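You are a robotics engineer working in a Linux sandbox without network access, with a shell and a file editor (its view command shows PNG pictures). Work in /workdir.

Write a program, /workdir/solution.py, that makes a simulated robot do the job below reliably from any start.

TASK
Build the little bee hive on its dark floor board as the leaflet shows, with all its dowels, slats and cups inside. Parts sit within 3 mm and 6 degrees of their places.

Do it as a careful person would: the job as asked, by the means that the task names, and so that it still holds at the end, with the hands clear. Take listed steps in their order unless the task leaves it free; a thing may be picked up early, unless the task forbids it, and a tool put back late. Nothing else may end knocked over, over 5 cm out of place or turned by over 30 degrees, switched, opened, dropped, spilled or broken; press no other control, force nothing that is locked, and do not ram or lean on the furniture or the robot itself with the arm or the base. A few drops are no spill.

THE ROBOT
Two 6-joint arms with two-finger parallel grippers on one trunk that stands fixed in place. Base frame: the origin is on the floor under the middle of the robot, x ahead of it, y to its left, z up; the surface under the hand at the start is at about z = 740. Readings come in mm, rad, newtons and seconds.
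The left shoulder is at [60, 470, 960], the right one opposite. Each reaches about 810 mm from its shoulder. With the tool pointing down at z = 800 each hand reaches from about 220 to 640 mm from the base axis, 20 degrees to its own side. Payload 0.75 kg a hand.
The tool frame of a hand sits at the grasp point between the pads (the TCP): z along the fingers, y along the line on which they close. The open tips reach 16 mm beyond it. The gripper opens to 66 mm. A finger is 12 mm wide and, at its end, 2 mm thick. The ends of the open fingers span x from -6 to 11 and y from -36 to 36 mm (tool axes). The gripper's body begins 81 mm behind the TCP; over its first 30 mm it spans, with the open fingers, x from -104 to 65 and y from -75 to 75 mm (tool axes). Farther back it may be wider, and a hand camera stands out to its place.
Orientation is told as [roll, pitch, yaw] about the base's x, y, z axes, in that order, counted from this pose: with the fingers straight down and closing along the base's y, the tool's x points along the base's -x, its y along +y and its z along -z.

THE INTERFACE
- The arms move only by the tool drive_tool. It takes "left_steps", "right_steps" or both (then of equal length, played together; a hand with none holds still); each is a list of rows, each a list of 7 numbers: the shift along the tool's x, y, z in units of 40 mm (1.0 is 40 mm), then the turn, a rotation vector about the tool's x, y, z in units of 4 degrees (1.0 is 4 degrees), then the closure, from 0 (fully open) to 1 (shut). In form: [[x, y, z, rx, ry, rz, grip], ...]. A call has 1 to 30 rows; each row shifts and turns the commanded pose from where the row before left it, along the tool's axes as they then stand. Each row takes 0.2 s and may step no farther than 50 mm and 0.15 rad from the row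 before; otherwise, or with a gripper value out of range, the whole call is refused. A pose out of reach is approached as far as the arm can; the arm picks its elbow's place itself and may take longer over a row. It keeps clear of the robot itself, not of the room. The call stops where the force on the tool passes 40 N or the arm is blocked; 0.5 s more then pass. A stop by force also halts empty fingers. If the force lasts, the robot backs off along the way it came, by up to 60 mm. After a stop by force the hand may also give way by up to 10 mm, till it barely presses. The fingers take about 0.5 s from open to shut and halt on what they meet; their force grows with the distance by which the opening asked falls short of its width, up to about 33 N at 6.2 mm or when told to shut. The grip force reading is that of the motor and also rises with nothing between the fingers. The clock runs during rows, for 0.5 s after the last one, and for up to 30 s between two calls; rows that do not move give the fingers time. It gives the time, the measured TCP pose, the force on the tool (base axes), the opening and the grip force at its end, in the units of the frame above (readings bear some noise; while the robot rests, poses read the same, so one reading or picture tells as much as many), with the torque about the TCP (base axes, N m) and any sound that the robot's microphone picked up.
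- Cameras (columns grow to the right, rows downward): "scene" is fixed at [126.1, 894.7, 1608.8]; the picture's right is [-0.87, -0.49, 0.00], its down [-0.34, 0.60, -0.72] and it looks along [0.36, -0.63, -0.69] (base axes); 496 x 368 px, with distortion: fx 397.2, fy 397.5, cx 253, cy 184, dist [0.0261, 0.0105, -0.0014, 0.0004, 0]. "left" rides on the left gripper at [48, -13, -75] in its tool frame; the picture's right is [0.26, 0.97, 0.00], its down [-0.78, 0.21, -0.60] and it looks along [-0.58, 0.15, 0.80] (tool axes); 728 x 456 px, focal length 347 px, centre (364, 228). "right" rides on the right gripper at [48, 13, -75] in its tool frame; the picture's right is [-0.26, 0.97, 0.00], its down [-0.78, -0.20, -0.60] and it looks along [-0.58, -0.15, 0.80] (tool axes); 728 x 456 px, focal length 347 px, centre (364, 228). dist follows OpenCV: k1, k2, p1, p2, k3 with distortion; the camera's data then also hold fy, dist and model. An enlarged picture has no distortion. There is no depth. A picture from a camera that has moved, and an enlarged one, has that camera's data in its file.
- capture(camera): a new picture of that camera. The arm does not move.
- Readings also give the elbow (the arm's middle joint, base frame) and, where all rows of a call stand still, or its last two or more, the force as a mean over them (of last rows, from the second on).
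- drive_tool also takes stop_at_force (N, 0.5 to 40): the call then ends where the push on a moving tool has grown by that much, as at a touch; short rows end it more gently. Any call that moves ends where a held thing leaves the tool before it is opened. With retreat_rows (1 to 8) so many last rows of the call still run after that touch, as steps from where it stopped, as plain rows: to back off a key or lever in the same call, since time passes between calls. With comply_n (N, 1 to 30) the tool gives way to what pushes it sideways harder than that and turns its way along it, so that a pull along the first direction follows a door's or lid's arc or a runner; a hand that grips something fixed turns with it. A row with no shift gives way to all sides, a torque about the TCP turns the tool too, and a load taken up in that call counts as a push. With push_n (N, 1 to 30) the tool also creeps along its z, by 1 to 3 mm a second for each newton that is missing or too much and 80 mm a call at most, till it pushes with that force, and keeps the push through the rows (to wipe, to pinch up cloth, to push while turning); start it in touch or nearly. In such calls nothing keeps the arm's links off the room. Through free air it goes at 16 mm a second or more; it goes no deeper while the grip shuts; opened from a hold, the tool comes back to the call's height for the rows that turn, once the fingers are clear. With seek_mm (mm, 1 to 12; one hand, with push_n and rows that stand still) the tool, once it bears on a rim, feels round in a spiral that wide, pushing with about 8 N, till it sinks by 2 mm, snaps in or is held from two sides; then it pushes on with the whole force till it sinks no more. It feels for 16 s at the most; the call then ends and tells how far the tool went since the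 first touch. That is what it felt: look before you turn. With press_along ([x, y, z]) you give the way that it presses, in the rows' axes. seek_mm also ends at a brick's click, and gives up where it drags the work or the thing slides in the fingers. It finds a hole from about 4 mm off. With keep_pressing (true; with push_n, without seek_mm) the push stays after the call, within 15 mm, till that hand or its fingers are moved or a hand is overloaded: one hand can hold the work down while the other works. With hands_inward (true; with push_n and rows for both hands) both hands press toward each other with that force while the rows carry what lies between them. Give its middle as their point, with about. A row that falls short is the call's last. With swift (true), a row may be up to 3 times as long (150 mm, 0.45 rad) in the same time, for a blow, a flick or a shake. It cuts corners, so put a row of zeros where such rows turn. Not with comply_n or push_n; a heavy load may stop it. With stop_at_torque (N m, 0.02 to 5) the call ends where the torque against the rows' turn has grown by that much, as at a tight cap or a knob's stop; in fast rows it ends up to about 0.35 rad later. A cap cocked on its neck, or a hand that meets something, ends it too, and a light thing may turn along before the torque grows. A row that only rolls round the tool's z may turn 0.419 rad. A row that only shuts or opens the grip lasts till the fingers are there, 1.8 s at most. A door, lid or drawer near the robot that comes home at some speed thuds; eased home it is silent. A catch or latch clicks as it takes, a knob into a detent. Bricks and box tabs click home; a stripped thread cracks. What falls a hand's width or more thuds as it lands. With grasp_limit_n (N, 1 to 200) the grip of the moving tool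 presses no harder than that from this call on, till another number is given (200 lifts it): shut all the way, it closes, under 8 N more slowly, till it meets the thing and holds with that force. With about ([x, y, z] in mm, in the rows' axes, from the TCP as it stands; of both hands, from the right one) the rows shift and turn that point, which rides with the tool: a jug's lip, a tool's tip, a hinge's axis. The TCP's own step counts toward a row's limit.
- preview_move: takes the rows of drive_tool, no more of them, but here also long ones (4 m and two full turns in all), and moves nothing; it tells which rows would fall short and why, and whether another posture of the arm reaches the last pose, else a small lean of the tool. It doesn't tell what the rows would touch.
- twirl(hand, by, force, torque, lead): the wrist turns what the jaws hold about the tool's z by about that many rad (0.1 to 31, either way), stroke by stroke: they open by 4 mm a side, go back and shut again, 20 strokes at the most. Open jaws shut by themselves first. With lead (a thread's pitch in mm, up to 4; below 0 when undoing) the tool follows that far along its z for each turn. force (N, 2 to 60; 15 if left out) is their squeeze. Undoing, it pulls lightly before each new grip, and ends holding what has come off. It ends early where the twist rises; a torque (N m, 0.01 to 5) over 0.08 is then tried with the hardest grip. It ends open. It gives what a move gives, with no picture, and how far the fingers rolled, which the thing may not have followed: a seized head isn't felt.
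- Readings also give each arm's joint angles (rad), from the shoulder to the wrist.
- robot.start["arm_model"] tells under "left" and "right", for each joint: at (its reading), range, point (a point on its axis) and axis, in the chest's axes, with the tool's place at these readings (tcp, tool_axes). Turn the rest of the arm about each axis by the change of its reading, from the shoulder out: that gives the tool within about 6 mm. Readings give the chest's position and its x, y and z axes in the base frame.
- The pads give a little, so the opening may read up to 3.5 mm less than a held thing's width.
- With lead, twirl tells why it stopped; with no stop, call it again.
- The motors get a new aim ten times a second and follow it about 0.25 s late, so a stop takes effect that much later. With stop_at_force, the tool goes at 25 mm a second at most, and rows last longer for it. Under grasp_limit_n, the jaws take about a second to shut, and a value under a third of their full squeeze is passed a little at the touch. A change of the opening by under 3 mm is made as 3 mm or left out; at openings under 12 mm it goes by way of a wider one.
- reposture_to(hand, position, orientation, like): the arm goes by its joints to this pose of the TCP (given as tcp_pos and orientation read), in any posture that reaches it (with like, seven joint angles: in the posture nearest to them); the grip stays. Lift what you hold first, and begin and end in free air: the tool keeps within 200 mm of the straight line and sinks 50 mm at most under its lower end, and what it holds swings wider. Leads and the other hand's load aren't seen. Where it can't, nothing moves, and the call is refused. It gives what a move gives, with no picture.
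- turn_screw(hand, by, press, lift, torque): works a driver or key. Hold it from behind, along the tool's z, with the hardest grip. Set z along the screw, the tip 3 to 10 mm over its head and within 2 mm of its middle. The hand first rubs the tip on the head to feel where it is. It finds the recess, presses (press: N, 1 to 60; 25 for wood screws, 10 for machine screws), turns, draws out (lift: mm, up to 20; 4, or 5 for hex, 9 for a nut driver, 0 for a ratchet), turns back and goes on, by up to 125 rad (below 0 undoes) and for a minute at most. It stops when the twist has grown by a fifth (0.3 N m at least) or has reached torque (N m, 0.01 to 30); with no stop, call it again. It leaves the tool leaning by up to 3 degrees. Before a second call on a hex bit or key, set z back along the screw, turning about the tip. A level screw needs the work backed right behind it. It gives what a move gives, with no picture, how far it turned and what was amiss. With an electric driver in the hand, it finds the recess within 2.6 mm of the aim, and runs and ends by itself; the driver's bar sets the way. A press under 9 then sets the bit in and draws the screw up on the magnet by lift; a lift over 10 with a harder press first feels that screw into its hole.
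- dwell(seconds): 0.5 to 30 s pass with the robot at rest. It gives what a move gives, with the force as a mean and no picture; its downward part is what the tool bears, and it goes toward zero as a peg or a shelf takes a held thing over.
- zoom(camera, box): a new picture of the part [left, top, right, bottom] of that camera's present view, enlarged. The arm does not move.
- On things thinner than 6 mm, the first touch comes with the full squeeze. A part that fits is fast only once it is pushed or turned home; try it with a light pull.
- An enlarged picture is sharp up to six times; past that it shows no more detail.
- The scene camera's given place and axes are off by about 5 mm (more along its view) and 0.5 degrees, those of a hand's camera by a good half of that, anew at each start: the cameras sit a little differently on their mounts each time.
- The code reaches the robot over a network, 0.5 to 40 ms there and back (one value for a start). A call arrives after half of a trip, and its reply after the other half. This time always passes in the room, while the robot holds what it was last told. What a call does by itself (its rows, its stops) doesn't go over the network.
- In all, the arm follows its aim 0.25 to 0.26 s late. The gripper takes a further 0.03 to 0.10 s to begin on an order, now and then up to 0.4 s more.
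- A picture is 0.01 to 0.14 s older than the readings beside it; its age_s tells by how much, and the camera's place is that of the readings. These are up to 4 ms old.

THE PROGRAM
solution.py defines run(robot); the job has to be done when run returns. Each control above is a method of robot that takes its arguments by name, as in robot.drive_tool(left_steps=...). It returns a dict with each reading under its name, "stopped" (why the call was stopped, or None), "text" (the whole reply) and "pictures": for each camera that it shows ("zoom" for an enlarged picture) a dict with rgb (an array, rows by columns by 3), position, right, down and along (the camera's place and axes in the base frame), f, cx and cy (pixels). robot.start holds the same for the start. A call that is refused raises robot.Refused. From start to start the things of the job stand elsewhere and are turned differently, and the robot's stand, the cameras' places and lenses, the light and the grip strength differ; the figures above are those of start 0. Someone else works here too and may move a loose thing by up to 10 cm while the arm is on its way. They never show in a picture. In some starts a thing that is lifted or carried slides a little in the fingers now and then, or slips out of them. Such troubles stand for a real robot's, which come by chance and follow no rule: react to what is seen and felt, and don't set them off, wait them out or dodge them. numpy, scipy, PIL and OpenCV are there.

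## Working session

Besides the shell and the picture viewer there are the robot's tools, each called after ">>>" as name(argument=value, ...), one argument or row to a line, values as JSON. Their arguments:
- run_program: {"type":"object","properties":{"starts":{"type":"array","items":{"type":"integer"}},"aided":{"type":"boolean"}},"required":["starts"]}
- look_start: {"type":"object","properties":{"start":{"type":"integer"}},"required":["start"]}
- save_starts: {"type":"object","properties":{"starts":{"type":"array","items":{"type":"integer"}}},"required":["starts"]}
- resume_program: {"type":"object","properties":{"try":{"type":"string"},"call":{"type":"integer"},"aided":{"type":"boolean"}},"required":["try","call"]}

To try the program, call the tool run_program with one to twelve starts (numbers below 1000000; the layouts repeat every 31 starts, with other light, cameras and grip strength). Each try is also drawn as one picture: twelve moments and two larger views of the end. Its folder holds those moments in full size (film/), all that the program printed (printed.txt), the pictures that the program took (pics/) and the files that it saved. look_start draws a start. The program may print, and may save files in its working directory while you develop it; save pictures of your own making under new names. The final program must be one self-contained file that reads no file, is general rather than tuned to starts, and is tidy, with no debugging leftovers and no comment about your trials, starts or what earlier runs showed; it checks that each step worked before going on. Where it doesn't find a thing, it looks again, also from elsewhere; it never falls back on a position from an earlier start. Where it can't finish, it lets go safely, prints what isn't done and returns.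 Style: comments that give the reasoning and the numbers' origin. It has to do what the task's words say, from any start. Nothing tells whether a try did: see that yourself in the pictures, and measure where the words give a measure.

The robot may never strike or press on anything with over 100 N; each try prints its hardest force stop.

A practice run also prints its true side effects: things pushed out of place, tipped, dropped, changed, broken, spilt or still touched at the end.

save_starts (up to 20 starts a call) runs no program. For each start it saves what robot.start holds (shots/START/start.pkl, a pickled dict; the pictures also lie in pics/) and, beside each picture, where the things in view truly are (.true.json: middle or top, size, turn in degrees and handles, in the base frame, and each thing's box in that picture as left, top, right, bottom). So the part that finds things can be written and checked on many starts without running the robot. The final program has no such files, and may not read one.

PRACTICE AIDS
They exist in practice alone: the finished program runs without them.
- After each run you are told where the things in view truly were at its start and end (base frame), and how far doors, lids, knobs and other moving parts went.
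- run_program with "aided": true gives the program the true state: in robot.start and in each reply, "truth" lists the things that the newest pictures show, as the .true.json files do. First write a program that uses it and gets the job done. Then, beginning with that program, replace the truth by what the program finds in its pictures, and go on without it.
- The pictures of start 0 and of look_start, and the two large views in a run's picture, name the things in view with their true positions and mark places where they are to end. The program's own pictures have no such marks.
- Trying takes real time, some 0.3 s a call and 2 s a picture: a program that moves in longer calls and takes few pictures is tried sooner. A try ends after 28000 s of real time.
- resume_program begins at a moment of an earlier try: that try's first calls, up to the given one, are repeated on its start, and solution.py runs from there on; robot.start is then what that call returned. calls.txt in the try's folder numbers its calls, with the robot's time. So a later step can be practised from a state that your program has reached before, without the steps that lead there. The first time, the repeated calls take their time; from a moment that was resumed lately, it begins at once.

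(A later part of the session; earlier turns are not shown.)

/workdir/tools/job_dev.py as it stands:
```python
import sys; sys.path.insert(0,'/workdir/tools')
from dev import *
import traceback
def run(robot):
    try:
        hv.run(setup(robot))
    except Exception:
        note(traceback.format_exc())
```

>>> run_program(
  starts=[0,3,7,9],
  aided=true,
)

```text
start 0: the program ran to its end; ended at 1223 s after 713 calls; force stops 0; side effects: none; picture: runs/039_start0/film.png
truly, at the start (base frame, mm): nest box middle [560.0, 358.0, 770.0], turned -83.0 degrees; brood box middle [562.0, 583.0, 765.0], turned 46.0 degrees; honey box middle [553.0, -85.0, 762.0], turned -94.0 degrees; hive lid middle [664.0, -291.0, 759.0], turned 109.0 degrees; hive dowel middle [295.0, 409.0, 755.0], turned 66.0 degrees; hive dowel middle [354.0, 120.0, 755.0], turned -124.0 degrees; hive dowel middle [282.0, 331.0, 755.0], turned 144.0 degrees; hive dowel middle [328.0, 192.0, 755.0], turned 146.0 degrees; hive dowel middle [673.0, 140.0, 755.0], turned 144.0 degrees; hive dowel middle [423.0, 298.0, 755.0], turned -6.0 degrees; entrance plate middle [350.0, 462.0, 765.0], turned 173.0 degrees; bamboo slat middle [368.0, -52.0, 756.0], turned -93.0 degrees; bamboo slat middle [366.0, -93.0, 756.0], turned -93.0 degrees; bamboo slat middle [364.0, -134.0, 756.0], turned -93.0 degrees; feeder cup middle [438.0, -220.0, 753.0], turned -124.0 degrees; feeder cup middle [343.0, -224.0, 753.0], turned 143.0 degrees
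truly, at the end (base frame, mm): nest box middle [560.0, 358.0, 770.0], turned -83.0 degrees; brood box middle [562.0, 583.0, 765.0], turned 46.0 degrees; honey box middle [553.0, -85.0, 762.0], turned -94.0 degrees; hive lid middle [664.0, -291.0, 759.0], turned 109.0 degrees; hive dowel middle [295.0, 409.0, 755.0], turned 66.0 degrees; hive dowel middle [418.0, 585.0, 755.0], turned -4.0 degrees; hive dowel middle [621.0, 61.0, 745.0], turned 95.0 degrees; entrance plate middle [502.0, 488.0, 770.0], turned -145.0 degrees; bamboo slat middle [285.0, -149.0, 756.0], turned -62.0 degrees; bamboo slat middle [304.0, -183.0, 756.0], turned -60.0 degrees; bamboo slat middle [325.0, -223.0, 756.0], turned -63.0 degrees; feeder cup middle [438.0, -220.0, 753.0], turned -124.0 degrees; feeder cup middle [500.0, -240.0, 758.0], turned -26.0 degrees; vent bung middle [395.0, 538.0, 754.0], turned -78.0 degrees; dowel block middle [365.0, 325.0, 749.0], turned -90.0 degrees

start 3: the program ran to its end; ended at 1111 s after 654 calls; force stops 0; side effects: none; picture: runs/039_start3/film.png
truly, at the start (base frame, mm): nest box middle [611.0, 231.0, 770.0], turned -5.0 degrees; brood box middle [569.0, 453.0, 765.0], turned 158.0 degrees; honey box middle [582.0, -189.0, 762.0], turned -94.0 degrees; hive lid middle [626.0, -421.0, 759.0], turned -67.0 degrees; hive dowel middle [327.0, 342.0, 755.0], turned -167.0 degrees; hive dowel middle [357.0, 340.0, 755.0], turned 132.0 degrees; hive dowel middle [413.0, 98.0, 755.0], turned 21.0 degrees; hive dowel middle [425.0, 424.0, 755.0], turned 41.0 degrees; hive dowel middle [336.0, 261.0, 755.0], turned 129.0 degrees; hive dowel middle [311.0, -75.0, 755.0], turned 179.0 degrees; entrance plate middle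 [410.0, 353.0, 765.0], turned 0.0 degrees; bamboo slat middle [408.0, -149.0, 756.0], turned -105.0 degrees; bamboo slat middle [397.0, -188.0, 756.0], turned -105.0 degrees; bamboo slat middle [386.0, -228.0, 756.0], turned -105.0 degrees; feeder cup middle [461.0, -415.0, 753.0], turned 97.0 degrees; feeder cup middle [465.0, -319.0, 753.0], turned 55.0 degrees
truly, at the end (base frame, mm): nest box middle [611.0, 230.0, 770.0], turned -5.0 degrees; brood box middle [569.0, 453.0, 765.0], turned 158.0 degrees; honey box middle [582.0, -189.0, 762.0], turned -94.0 degrees; hive lid middle [626.0, -421.0, 759.0], turned -67.0 degrees; hive dowel middle [327.0, 342.0, 755.0], turned -167.0 degrees; hive dowel middle [469.0, 536.0, 755.0], turned 92.0 degrees; hive dowel middle [349.0, 228.0, 755.0], turned -48.0 degrees; hive dowel middle [425.0, 424.0, 755.0], turned 41.0 degrees; hive dowel middle [397.0, -104.0, 755.0], turned -127.0 degrees; hive dowel middle [311.0, -75.0, 755.0], turned 179.0 degrees; entrance plate middle [375.0, 577.0, 765.0], turned 9.0 degrees; bamboo slat middle [408.0, -149.0, 756.0], turned -105.0 degrees; bamboo slat middle [397.0, -188.0, 756.0], turned -105.0 degrees; bamboo slat middle [386.0, -228.0, 756.0], turned -105.0 degrees; feeder cup middle [461.0, -415.0, 753.0], turned 97.0 degrees; feeder cup middle [443.0, -316.0, 753.0], turned 116.0 degrees

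start 7: the program ran to its end; ended at 1138 s after 590 calls; force stops 0; side effects: none; picture: runs/039_start7/film.png
truly, at the start (base frame, mm): nest box middle [635.0, 286.0, 770.0], turned 168.0 degrees; brood box middle [519.0, 529.0, 765.0], turned -149.0 degrees; honey box middle [593.0, -166.0, 762.0], turned -6.0 degrees; hive lid middle [567.0, -438.0, 759.0], turned 68.0 degrees; hive dowel middle [351.0, 323.0, 755.0], turned 85.0 degrees; hive dowel middle [345.0, 385.0, 755.0], turned -141.0 degrees; hive dowel middle [322.0, 526.0, 755.0], turned -135.0 degrees; hive dowel middle [408.0, 152.0, 755.0], turned 142.0 degrees; hive dowel middle [391.0, 53.0, 755.0], turned -105.0 degrees; hive dowel middle [503.0, 244.0, 755.0], turned 158.0 degrees; entrance plate middle [338.0, 68.0, 765.0], turned 53.0 degrees; bamboo slat middle [405.0, -79.0, 756.0], turned -90.0 degrees; bamboo slat middle [405.0, -120.0, 756.0], turned -90.0 degrees; bamboo slat middle [405.0, -162.0, 756.0], turned -90.0 degrees; feeder cup middle [420.0, -324.0, 753.0], turned 59.0 degrees; feeder cup middle [421.0, -261.0, 753.0], turned 94.0 degrees
truly, at the end (base frame, mm): nest box middle [635.0, 286.0, 770.0], turned 168.0 degrees; brood box middle [519.0, 529.0, 765.0], turned -149.0 degrees; honey box middle [593.0, -166.0, 762.0], turned -6.0 degrees; hive lid middle [567.0, -438.0, 759.0], turned 68.0 degrees; hive dowel middle [405.0, 35.0, 745.0], turned 130.0 degrees; hive dowel middle [495.0, 300.0, 755.0], turned -171.0 degrees; hive dowel middle [408.0, 152.0, 755.0], turned 142.0 degrees; hive dowel middle [391.0, 53.0, 755.0], turned -105.0 degrees; hive dowel middle [503.0, 244.0, 755.0], turned 158.0 degrees; entrance plate middle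 [358.0, 126.0, 765.0], turned 31.0 degrees; bamboo slat middle [405.0, -79.0, 756.0], turned -90.0 degrees; bamboo slat middle [405.0, -120.0, 756.0], turned -90.0 degrees; bamboo slat middle [405.0, -162.0, 756.0], turned -90.0 degrees; feeder cup middle [498.0, -317.0, 753.0], turned -23.0 degrees; feeder cup middle [421.0, -261.0, 753.0], turned 94.0 degrees; vent bung middle [349.0, 511.0, 754.0], turned -58.0 degrees

start 9: the program ran to its end; ended at 1177 s after 641 calls; force stops 0; side effects: none; picture: runs/039_start9/film.png
truly, at the start (base frame, mm): nest box middle [601.0, 338.0, 770.0], turned -83.0 degrees; brood box middle [531.0, 589.0, 765.0], turned 35.0 degrees; honey box middle [596.0, -128.0, 762.0], turned -88.0 degrees; hive lid middle [584.0, -365.0, 759.0], turned 30.0 degrees; hive dowel middle [453.0, 438.0, 755.0], turned 34.0 degrees; hive dowel middle [301.0, 267.0, 755.0], turned 83.0 degrees; hive dowel middle [276.0, 384.0, 755.0], turned -75.0 degrees; hive dowel middle [301.0, 233.0, 755.0], turned -140.0 degrees; hive dowel middle [641.0, 104.0, 755.0], turned -52.0 degrees; entrance plate middle [283.0, 106.0, 765.0], turned 127.0 degrees; bamboo slat middle [326.0, -34.0, 756.0], turned -90.0 degrees; bamboo slat middle [326.0, -75.0, 756.0], turned -90.0 degrees; bamboo slat middle [327.0, -117.0, 756.0], turned -90.0 degrees; feeder cup middle [310.0, -176.0, 753.0], turned 71.0 degrees; feeder cup middle [345.0, -274.0, 753.0], turned -81.0 degrees; vent bung middle [354.0, 135.0, 754.0], turned -130.0 degrees
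truly, at the end (base frame, mm): nest box middle [601.0, 338.0, 770.0], turned -83.0 degrees; brood box middle [531.0, 589.0, 765.0], turned 35.0 degrees; honey box middle [596.0, -128.0, 762.0], turned -88.0 degrees; hive lid middle [584.0, -365.0, 759.0], turned 30.0 degrees; hive dowel middle [409.0, 535.0, 755.0], turned 35.0 degrees; hive dowel middle [457.0, 369.0, 755.0], turned 82.0 degrees; hive dowel middle [385.0, 582.0, 755.0], turned -37.0 degrees; hive dowel middle [641.0, 104.0, 755.0], turned -52.0 degrees; entrance plate middle [445.0, -220.0, 765.0], turned -122.0 degrees; bamboo slat middle [326.0, -34.0, 756.0], turned -90.0 degrees; bamboo slat middle [326.0, -75.0, 756.0], turned -90.0 degrees; bamboo slat middle [327.0, -121.0, 756.0], turned -84.0 degrees; feeder cup middle [358.0, -341.0, 753.0], turned 124.0 degrees; vent bung middle [454.0, 274.0, 754.0], turned 70.0 degrees
```

```bash
cd /workdir; for s in 0 3 7 9; do echo == $s; grep -a "DROPPED\|TROUBLE\|FOUND\|RESULT\|EXC\|NO LEG" runs/039_start$s/log.txt | cut -c1-260 | head -50; done
```

```text
== 0
85 DROPPED dowel [510.2 465.4 801.2] [([475.0, 486.0, 745.0], -1.0, 90, [739.0, 751.0])]
93 FOUND dowel [-39.6   2.8   5.0 -98.2 -46.3   0.1] [470.6 468.2 745.0] lean 90.1
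99 FOUND dowel [   1.2   29.7    0.0    0.0    0.0 -178.8] [471.8 497.9 745.0] lean 90.1
122 FOUND dowel [ 0.6 -0.1  0.1 -0.0 -0.0 -0.9] [375.8 571.1 745.1] lean 90.0
147 FOUND dowel [ -0.4  -1.0   0.0   0.0  -0.0 -98.4] [414.2 582.9 740.0] lean 0.0
148 RESULT dowel True [414.2 582.9 755.0] lean 0 calls 60 [([418.0, 585.0, 755.0], -4.0, 180, [740.0, 770.0])]
164 DROPPED cup [ 510.6 -271.1  788.6] [([438.0, -220.0, 753.0], -124.0, 0, [740.0, 766.0]), ([500.0, -240.0, 758.0], -26.0, 56, [736.0, 781.0])]
172 FOUND cup [-13.7  21.0  14.0 -86.4  56.4  86.5] [ 496.9 -250.1  754.0] lean 90.0
178 FOUND cup [ 48.9 183.9   3.4   0.0  -1.7  64.4] [545.8 -66.2 757.4] lean 91.3
184 FOUND cup [-47.9 -28.5   8.6   0.3   1.7 -88.2] [497.9 -94.7 766.0] lean 90.0
193 FOUND cup [108.7 -60.6  41.6   0.9 -50.6 170.7] [ 606.6 -155.3  807.6] lean 123.0
199 FOUND cup [-87.7 652.7  -2.9 -22.1 -23.1  84.8] [519.0 497.4 804.7] lean 94.1
206 FOUND cup [ 22.5 -25.2   1.5  -1.5  -0.0   0.2] [541.5 472.2 806.2] lean 94.0
217 FOUND cup [-11.7 -25.9  -5.0  -2.9 -96.3   3.2] [529.8 446.4 801.1] lean 2.5
225 FOUND cup [ 27.2  76.3 -11.9   0.9   2.2  -0.6] [557.0 522.6 789.2] lean 1.7
233 FOUND cup [ -3.1 -94.7  14.1  -4.8  -4.0   0.9] [553.9 427.9 803.3] lean 5.2
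244 FOUND cup [-16.5 -17.4  16.7   4.4  96.1  -5.4] [537.4 410.5 820.0] lean 92.1
252 FOUND cup [   5.9 -483.3  -65.4   -0.9   -1.1  -88.3] [543.3 -72.9 754.6] lean 90.8
259 FOUND cup [  6.5  -1.3  -2.4   3.0   9.1 155.4] [549.8 -74.1 752.2] lean 97.7
269 FOUND cup [ -43.1 -161.6    1.9    7.5    6.6  142.8] [ 506.7 -235.7  754.1] lean 90.1
281 FOUND cup [ 289.9 -179.7   -0.1   -0.1    0.1   58.2] [ 796.6 -415.4  754.0] lean 90.0
340 RESULT cup False [ 795.6 -428.3  754.0] lean 90 calls 173 []
353 DROPPED bung [556.9 370.3 775.6] [([578.0, 363.0, 751.0], -73.0, 71, [732.0, 769.0])]
361 FOUND bung [  6.3  -4.5   6.8  -0.2  74.9 -50.7] [563.2 365.8 746.8] lean 72.0
367 FOUND bung [ 0.6  0.9  0.1 -0.1 -0.0  0.1] [563.8 366.6 746.8] lean 71.9
390 FOUND bung [ 0.5 -0.0 -0.1  0.1  0.0 -2.5] [441.8 430.6 746.7] lean 71.9
414 FOUND bung [   0.5   -0.4    0.2    0.4    0.0 -105.3] [392.3 537.1 740.2] lean 0.3
415 RESULT bung True [392.3 537.0 753.2] lean 0 calls 59 [([395.0, 538.0, 754.0], -78.0, 0, [740.0, 768.0])]
428 DROPPED plate [462.3 465.9 787.0] [([502.0, 488.0, 770.0], -145.0, 54, [739.0, 801.0])]
436 FOUND plate [ 74.3  26.3  15.2   7.5  -3.8 -89.6] [536.7 492.2 755.2] lean 7.6
442 FOUND plate [-28.6  -9.2 -15.2   4.5   7.0 -99.2] [508.1 483.0 740.0] lean 0.3
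448 FOUND plate [  12.3   18.0   71.0 -106.3    3.1   68.3] [520.4 501.0 811.0] lean 97.4
454 FOUND plate [  25.5  -21.5  -41.2  117.9 -112.4   10.4] [545.9 479.6 769.8] lean 89.9
455 RESULT plate True [522.8 491.6 771.2] lean 90 calls 24 [([502.0, 488.0, 770.0], -145.0, 54, [739.0, 801.0])]
468 DROPPED dowel [629.6  60.2 807.9] [([621.0, 61.0, 745.0], 95.0, 90, [738.0, 752.0])]
476 FOUND dowel [-25.4  -2.8   5.0 -25.4 107.0  25.2] [604.2  57.4 745.0] lean 90.0
482 FOUND dowel [-3.2 -1.1  0.1  0.0 -0.2  1.2] [601.0  56.3 745.1] lean 89.9
483 RESULT dowel True [615.9  57.8 745.1] lean 90 calls 12 [([621.0, 61.0, 745.0], 95.0, 90, [738.0, 752.0])]
504 DROPPED dowel [ 369.2 -174.3  793.3] [([381.0, -262.0, 745.0], -175.0, 90, [740.0, 750.0])]
512 FOUND dowel [  34.3   44.7   14.9   97.3 -126.1   68.2] [ 403.6 -129.6  754.9] lean 121.6
518 FOUND dowel [ -10.1   -1.5   -3.9   22.9   46.2 -159.9] [ 393.5 -131.1  750.9] lean 88.3
543 FOUND dowel [ 1.6 -1.4 -0.1 -0.0 -0.0 -1.3] [ 338.1 -164.4  744.9] lean 90.0
549 FOUND slat [ -84.1   -5.7   -5.5    0.5    8.3 -149.5] [ 274.6 -141.8  746.4] lean 6.0
567 FOUND slat [ -86.7  -91.7    1.4   -6.4   28.1 -146.6] [ 275.7 -145.2  753.4] lean 21.4
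573 FOUND slat [ -44.2 -127.9  -12.0    0.0    0.1 -150.0] [ 316.4 -222.4  740.0] lean 0.0
667 TROUBLE the fingers don't get down round the dowel
669 TROUBLE something isn't where it was
677 TROUBLE something isn't where it was
683 FOUND slat [ 22.4 -41.4  -2.6 -20.4 -11.0   1.1] [ 297.7 -186.1  750.4] lean 3.7
688 TROUBLE something isn't where it was
== 3
85 DROPPED dowel [390.9  16.9 791.7] [([413.0, 98.0, 755.0], 21.0, 0, [740.0, 770.0]), ([396.0, 36.0, 745.0], -178.0, 90, [739.0, 751.0])]
93 FOUND dowel [ -0.2  32.0   5.0 100.2 -82.7  88.0] [390.7  48.9 745.0] lean 90.0
99 FOUND dowel [  1.3 -29.1   0.1  -0.0   0.1 178.4] [392.0  19.8 745.1] lean 90.0
127 FOUND dowel [  -0.4   -0.1    0.1    0.0    0.0 -158.1] [ 391.3 -104.9  740.1] lean 0.0
128 RESULT dowel True [ 391.3 -104.9  755.1] lean 0 calls 40 [([397.0, -104.0, 755.0], -127.0, 180, [740.0, 770.0]), ([311.0, -75.0, 755.0], 179.0, 0, [740.0, 770.0])]
141 DROPPED cup [ 461.8 -295.5  797.7] [([461.0, -415.0, 753.0], 97.0, 0, [740.0, 766.0]), ([469.0, -268.0, 754.0], -136.0, 90, [739.0, 769.0])]
149 FOUND cup [ -5.7  36.8  14.0 100.5 -42.1 100.5] [ 456.1 -258.7  754.0] lean 90.0
155 FOUND cup [ 17.8 -18.6   0.1  -0.0   0.0 179.7] [ 473.9 -277.3  754.1] lean 90.0
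179 FOUND cup [-10.5   2.6  -0.0  -0.1   0.0   0.1] [ 428.5 -326.6  754.0] lean 89.9
204 FOUND cup [ -0.1   0.7   0.2   0.1  -0.1 112.0] [ 439.0 -316.8  740.2] lean 0.1
205 RESULT cup True [ 439.0 -316.8  753.2] lean 0 calls 61 [([461.0, -415.0, 753.0], 97.0, 0, [740.0, 766.0]), ([443.0, -316.0, 753.0], 116.0, 0, [740.0, 766.0])]
221 DROPPED bung [437.4 490.3 779.7] []
231 FOUND bung [   8.9  -43.2   27.0 -172.4  -51.6   -0.1] [446.4 447.2 767.0] lean 180.0
305 RESULT bung False [446.7 446.3 754.0] lean 180 calls 79 []
319 DROPPED plate [438.8 372.3 784.1] [([500.0, 324.0, 748.0], 19.0, 119, [726.0, 769.0])]
327 FOUND plate [ 49.7 -32.0  26.4 117.9 -43.2  47.1] [488.5 340.3 766.4] lean 119.1
333 FOUND plate [0.4 0.3 0.1 0.1 0.5 0.3] [488.8 340.6 766.5] lean 119.3
356 FOUND plate [-1.2 -0.1  0.0  0.0 -0.2  0.1] [448.4 384.5 766.5] lean 119.2
380 FOUND plate [ 1.1  1.6 -0.4 -0.8  0.0 -0.8] [389.5 488.9 741.3] lean 40.2
404 FOUND plate [ -34.3   15.5   26.6  -50.2 -108.1   -0.2] [356.1 504.3 766.6] lean 119.2
426 FOUND plate [ 0.2  0.6  0.1 -0.5  0.1  0.1] [387.4 472.1 766.6] lean 119.5
448 FOUND plate [-0.2 -1.2 -0.2  0.5 -0.3  0.2] [367.3 513.6 741.5] lean 40.5
471 FOUND plate [  -4.0   31.6   26.5 -118.3  -16.5    0.1] [362.1 592.2 766.5] lean 119.5
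501 FOUND plate [ 0.2  0.7 -0.5 -0.8  0.7 -1.3] [369.4 607.3 741.2] lean 40.2
524 FOUND plate [ 0.7 -0.6  0.0  0.3  0.0 -0.4] [367.3 583.4 740.0] lean 0.3
524 EXC Traceback (most recent call last):
538 DROPPED dowel [483.9 276.9 781.3] [([327.0, 342.0, 755.0], -167.0, 0, [740.0, 770.0]), ([478.0, 262.0, 745.0], -45.0, 90, [738.0, 752.0]), ([425.0, 424.0, 755.0], 41.0, 0, [740.0, 770.0])]
546 FOUND dowel [ -1.0  -4.1   5.0 107.1 -17.8  -6.8] [482.8 272.8 745.0] lean 90.0
552 FOUND dowel [-0.1 -0.7  0.1  0.0 -0.0 -2.4] [482.7 272.1 745.0] lean 90.0
574 FOUND dowel [-2.4  1.3 -0.0 -0.0 -0.0 -0.5] [456.3 522.6 745.0] lean 90.0
598 FOUND dowel [  -0.1   -0.7   -0.0   -0.1   -0.0 -107.6] [462.4 535.6 740.0] lean 0.1
599 RESULT dowel True [462.5 535.6 755.0] lean 0 calls 58 [([469.0, 536.0, 755.0], 92.0, 180, [740.0, 770.0]), ([425.0, 424.0, 755.0], 41.0, 0, [740.0, 770.0])]
612 DROPPED dowel [391.0 372.6 792.2] [([327.0, 342.0, 755.0], -167.0, 0, [740.0, 770.0]), ([415.0, 357.0, 745.0], 46.0, 90, [739.0, 751.0]), ([425.0, 424.0, 755.0], 41.0, 0, [740.0, 770.0])]
620 FOUND dowel [  28.2  -25.5    5.0 -121.9  -26.3   78.9] [419.2 347.1 745.0] lean 90.0
626 FOUND dowel [-0.0 -1.4  0.1 -0.0 -0.0  0.5] [419.2 345.8 745.1] lean 90.1
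652 FOUND dowel [ -0.0  -0.1   0.2   0.1  -0.1 126.0] [343.4 227.0 740.2] lean 0.1
653 RESULT dowel True [343.5 226.9 755.2] lean 0 calls 38 [([327.0, 342.0, 755.0], -167.0, 0, [740.0, 770.0]), ([349.0, 228.0, 755.0], -48.0, 180, [740.0, 770.0])]
== 7
84 DROPPED dowel [509.4 513.4 781.2] [([538.0, 588.0, 745.0], -21.0, 90, [739.0, 751.0])]
92 FOUND dowel [ 25.9  75.3   0.0 -17.5  28.7  44.2] [535.3 588.7 740.0] lean 0.0
98 FOUND dowel [  3.2  12.8   5.0  84.9  57.6 -85.0] [538.5 601.5 745.0] lean 90.0
99 RESULT dowel True [533.0 587.6 745.0] lean 90 calls 12 [([538.0, 588.0, 745.0], -21.0, 90, [739.0, 751.0])]
114 DROPPED cup [ 464.2 -294.6  804.8] [([498.0, -317.0, 753.0], -23.0, 0, [740.0, 766.0]), ([421.0, -261.0, 753.0], 94.0, 0, [740.0, 766.0])]
122 FOUND cup [ 24.7 -23.3  -0.0  -0.0   0.0 -32.9] [ 488.9 -317.9  740.0] lean 0.0
128 FOUND cup [ 0.2  0.3  0.1 -0.0 -0.1  3.1] [ 489.1 -317.6  740.1] lean 0.1
129 RESULT cup True [ 489.1 -317.6  753.1] lean 0 calls 12 [([498.0, -317.0, 753.0], -23.0, 0, [740.0, 766.0]), ([421.0, -261.0, 753.0], 94.0, 0, [740.0, 766.0])]
144 DROPPED bung [654.0 464.1 779.5] [([674.0, 418.0, 754.0], 17.0, 180, [740.0, 768.0])]
152 FOUND bung [ 14.5 -47.8  27.0   5.2 179.9   0.1] [668.5 416.4 767.0] lean 179.9
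158 FOUND bung [-1.0  0.3  0.1  0.0  0.0  2.1] [667.5 416.7 767.1] lean 179.9
207 FOUND bung [-1.7 -4.9 -5.2 18.0  2.0  3.4] [342.4 517.6 746.8] lean 71.9
229 FOUND bung [ 0.6 -0.8  0.2 -0.1 -0.0 70.3] [343.5 511.4 740.2] lean 0.1
230 RESULT bung True [343.5 511.4 753.2] lean 0 calls 83 [([349.0, 511.0, 754.0], -58.0, 0, [740.0, 768.0])]
245 DROPPED plate [509.2 302.6 793.3] [([484.0, 322.0, 758.0], 98.0, 68, [739.0, 777.0])]
253 FOUND plate [ -57.7   14.5   26.4 -128.8   44.0  -72.2] [451.5 317.1 766.4] lean 118.9
259 FOUND plate [ 73.8  -7.5 -24.0 -24.0 149.4   1.4] [525.3 309.6 742.5] lean 89.8
283 FOUND plate [ -49.8  -38.1   44.0 -133.5  -66.0  -93.9] [342.1  71.7 784.0] lean 115.4
285 TROUBLE something isn't where it was
291 FOUND plate [ 19.5  24.9 -17.5  -4.0  -4.4 175.9] [361.6  96.6 766.4] lean 119.1
297 FOUND plate [-0.1 -0.8  0.1  0.2 -0.1  0.4] [361.5  95.8 766.6] lean 119.3
322 FOUND plate [ 1.1 -4.0 -0.2  0.5 -0.1  1.3] [351.5 127.2 741.5] lean 40.6
347 FOUND plate [  14.2   37.0   44.5 -100.7  -84.1   51.1] [357.3 170.9 784.5] lean 122.8
349 TROUBLE something isn't where it was
355 FOUND plate [ -5.2  32.2 -24.5 -90.9 -19.3  23.6] [352.2 203.2 760.0] lean 90.0
361 FOUND plate [-26.6 -22.2 -18.8 -64.9  65.8  38.3] [325.6 181.0 741.2] lean 39.9
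367 TROUBLE the plate isn't between the fingers
374 FOUND plate [ 13.7  -9.1  -1.2 -17.2 -36.3  -8.4] [331.6 164.7 740.0] lean 0.0
380 FOUND plate [-19.6  36.7   1.9  18.0  37.2   6.4] [312.0 201.4 741.9] lean 41.3
386 TROUBLE the plate isn't between the fingers
393 FOUND plate [ 16.1 -37.4  34.4 -25.8  62.9  83.3] [335.4 145.1 776.3] lean 102.5
399 FOUND plate [-39.2  12.9 -33.8  58.6 167.1 -19.4] [296.1 158.0 742.5] lean 90.0
401 TROUBLE something isn't where it was
401 EXC Traceback (most recent call last):
407 FOUND plate [ 32.2 -11.3  20.0  42.6 122.6  -1.7] [328.3 146.7 762.5] lean 91.4
413 FOUND plate [ 23.9  23.7   4.1 -47.3  35.1  69.4] [352.2 170.4 766.6] lean 119.0
427 DROPPED dowel [391.5  84.7 808.0] [([405.0, 35.0, 745.0], 130.0, 90, [738.0, 752.0]), ([391.0, 53.0, 755.0], -105.0, 0, [740.0, 770.0])]
435 FOUND dowel [  17.4  -38.8    5.0    3.6 -127.8   84.5] [408.9  45.9 745.0] lean 90.0
441 FOUND dowel [-23.1 -20.7   0.2   0.0   0.0 179.5] [385.8  25.2 745.1] lean 90.1
447 TROUBLE the plate isn't between the fingers
454 FOUND plate [ -24.8   -7.5  -25.1  105.7  -13.0 -129.6] [332.2 162.7 741.7] lean 41.0
460 FOUND plate [ 12.0  32.7  14.9  60.0 -16.3 -75.4] [344.2 195.4 756.6] lean 80.5
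485 FOUND plate [   1.8  -49.6   -0.1 -180.0   -2.6   -0.4] [339.3 273.4 759.9] lean 90.0
510 FOUND plate [ 3.2 -0.2  0.0  0.0 -0.0  0.1] [346.5 133.0 740.0] lean 0.0
511 RESULT dowel True [397.2  35.3 744.9] lean 89 calls 81 [([405.0, 35.0, 745.0], 130.0, 90, [738.0, 752.0]), ([408.0, 152.0, 755.0], 142.0, 0, [740.0, 770.0]), ([391.0, 53.0, 755.0], -105.0, 0, [740.0, 770.0])]
525 DROPPED dowel [535.0 535.7 806.2] [([513.0, 528.0, 745.0], 105.0, 90, [740.0, 750.0])]
533 FOUND dowel [ -12.8   -3.5    5.0   35.2 -105.0   32.1] [522.2 532.2 745.0] lean 90.0
539 FOUND dowel [-0.0 -0.3  0.1  0.0 -0.1 -0.4] [522.1 531.9 745.1] lean 90.1
561 FOUND dowel [ 0.3 -0.0  0.0 -0.0  0.0 -0.2] [374.8 430.6 745.0] lean 90.0
585 FOUND dowel [   1.1   -0.3    0.0    0.1   -0.0 -111.6] [489.2 299.9 740.0] lean 0.1
== 9
86 DROPPED dowel [461.6 371.7 805.6] [([453.0, 438.0, 755.0], 34.0, 0, [740.0, 770.0]), ([433.0, 318.0, 745.0], -9.0, 90, [738.0, 752.0])]
94 FOUND dowel [-17.0 -37.0   5.0  72.3  87.6 -47.3] [444.6 334.7 745.0] lean 90.0
100 FOUND dowel [  -6.9  -31.1    0.1    0.0    0.1 -178.2] [437.7 303.7 745.0] lean 89.9
122 FOUND dowel [-15.5  25.1  -0.0  -0.0   0.0 179.7] [358.3 500.8 745.0] lean 90.0
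145 FOUND dowel [ -1.1   0.9   0.0   0.0   0.0 -96.1] [390.5 583.5 740.0] lean 0.0
146 RESULT dowel True [390.5 583.5 755.0] lean 0 calls 57 [([453.0, 438.0, 755.0], 34.0, 0, [740.0, 770.0]), ([385.0, 582.0, 755.0], -37.0, 0, [740.0, 770.0])]
161 DROPPED cup [ 366.2 -222.7  795.6] [([310.0, -176.0, 753.0], 71.0, 0, [740.0, 766.0]), ([346.0, -278.0, 754.0], 171.0, 90, [736.0, 773.0])]
169 FOUND cup [ -7.0 -69.0  14.0 -89.4 -19.1 -29.2] [ 359.2 -291.6  754.0] lean 90.1
175 FOUND cup [-2.5  0.8  0.1  0.1  0.0 -1.5] [ 356.7 -290.8  754.1] lean 89.9
198 FOUND cup [  6.7 -24.2   0.1   0.0   0.1 179.8] [ 369.8 -329.9  754.1] lean 90.0
223 FOUND cup [-0.2  1.8  0.2 -0.0  0.1 43.0] [ 370.8 -340.3  740.2] lean 0.1
224 RESULT cup True [ 370.8 -340.3  753.2] lean 0 calls 60 [([358.0, -341.0, 753.0], 124.0, 0, [740.0, 766.0])]
238 DROPPED bung [484.7 300.2 792.0] []
246 FOUND bung [   6.0    3.1   12.0 -107.6  -50.6 -117.4] [490.7 303.3 752.0] lean 90.0
252 FOUND bung [ 0.2 -0.9  0.1  0.1 -0.1  1.8] [490.9 302.4 752.1] lean 89.9
275 FOUND bung [-0.2 -2.5  0.1  0.1  0.1  0.7] [468.5 262.5 746.9] lean 71.8
299 FOUND bung [  -0.5    0.0    0.0    0.3   -0.2 -120.2] [462.3 276.0 740.0] lean 0.3
300 RESULT bung True [462.2 275.9 753.0] lean 0 calls 59 []
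316 DROPPED plate [ 461.3 -104.2  777.3] [([417.0, -157.0, 751.0], -68.0, 90, [729.0, 772.0])]
325 FOUND plate [ -28.4  -74.6    1.7    3.8  -53.2 -135.1] [ 433.0 -178.8  741.7] lean 41.0
331 FOUND plate [ 19.9  29.3  12.1 138.9 -50.9 -58.0] [ 452.8 -149.5  753.8] lean 93.1
333 TROUBLE something isn't where it was
341 TROUBLE something isn't where it was
349 TROUBLE something isn't where it was
355 FOUND plate [ -23.5  -24.3  -13.5 -140.2   53.1   61.8] [ 430.3 -175.1  741.6] lean 40.8
361 FOUND plate [  -5.6   36.3   49.5  -29.3   90.7 -150.3] [ 424.7 -138.9  791.1] lean 105.5
363 TROUBLE something isn't where it was
369 FOUND plate [  -1.8  -13.6  -52.5   48.8 -130.6  113.2] [ 421.9 -149.3  740.1] lean 0.5
376 FOUND plate [   5.4    9.5   26.5   56.5 -143.1   91.4] [ 427.4 -139.8  766.5] lean 119.0
378 TROUBLE something isn't where it was
384 FOUND plate [-13.1   6.3   0.1   0.2   0.4   0.3] [ 416.0 -136.9  766.5] lean 119.0
390 FOUND plate [  21.3  -33.9  -24.8  -42.2  104.7 -139.4] [ 437.3 -170.9  741.7] lean 41.0
396 TROUBLE the plate isn't between the fingers
403 FOUND plate [ -7.4  33.9  25.2 -24.5 -85.3  84.8] [ 432.0 -137.8  766.5] lean 119.0
409 FOUND plate [ 0.0  0.5  0.2  0.2 -0.1  0.1] [ 432.0 -137.2  766.7] lean 119.2
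431 FOUND plate [ 0.7  0.3  0.2  0.4  0.3 -0.0] [ 383.2 -160.5  766.6] lean 119.5
437 FOUND slat [   0.5   -4.7   -0.5    0.7   -0.3 -174.8] [ 337.8 -121.0  751.5] lean 0.6
460 FOUND plate [ 0.9  0.8 -0.2  0.5 -0.1 -0.5] [ 456.5 -195.5  741.5] lean 40.5
460 EXC Traceback (most recent call last):
474 DROPPED dowel [485.7 417.8 781.9] [([483.0, 425.0, 745.0], -16.0, 90, [738.0, 752.0])]
482 FOUND dowel [  7.7  23.5   5.0  83.3  74.8 -38.9] [493.3 441.3 745.0] lean 90.0
488 FOUND dowel [-0.1  0.1  0.1  0.1 -0.0 -0.3] [493.2 441.5 745.0] lean 90.1
513 FOUND plate [-0.2  0.7  0.1 -0.4 -0.4  0.2] [ 462.7 -222.9  740.1] lean 0.6
536 FOUND dowel [  -7.2   29.2    0.0    0.0   -0.1 -179.9] [339.2 574.9 745.0] lean 90.0
560 FOUND dowel [ -0.3  -0.1  -0.0   0.1   0.0 -78.5] [414.6 536.0 740.0] lean 0.0
561 RESULT dowel True [414.6 536.0 755.0] lean 0 calls 84 [([409.0, 535.0, 755.0], 35.0, 0, [740.0, 770.0]), ([385.0, 582.0, 755.0], -37.0, 0, [740.0, 770.0])]
576 DROPPED dowel [510.5 440.8 793.7] [([409.0, 535.0, 755.0], 35.0, 0, [740.0, 770.0]), ([504.0, 430.0, 745.0], -3.0, 90, [738.0, 752.0])]
585 FOUND dowel [  0.9   7.2   5.0  95.2 -85.6  84.8] [511.5 448.0 745.0] lean 90.0
591 FOUND dowel [  -1.1  -30.4    0.1   -0.0   -0.1 -179.8] [510.3 417.6 745.1] lean 90.1
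614 FOUND dowel [ 0.4 -0.7  0.0 -0.0 -0.0  0.1] [473.2 360.3 745.0] lean 90.0
```

```bash
cd /workdir && mkdir -p old/src039 && cp src/*.py old/src039/ && cp tools/job_dev.py solution.py
```

```text
(no output)
```

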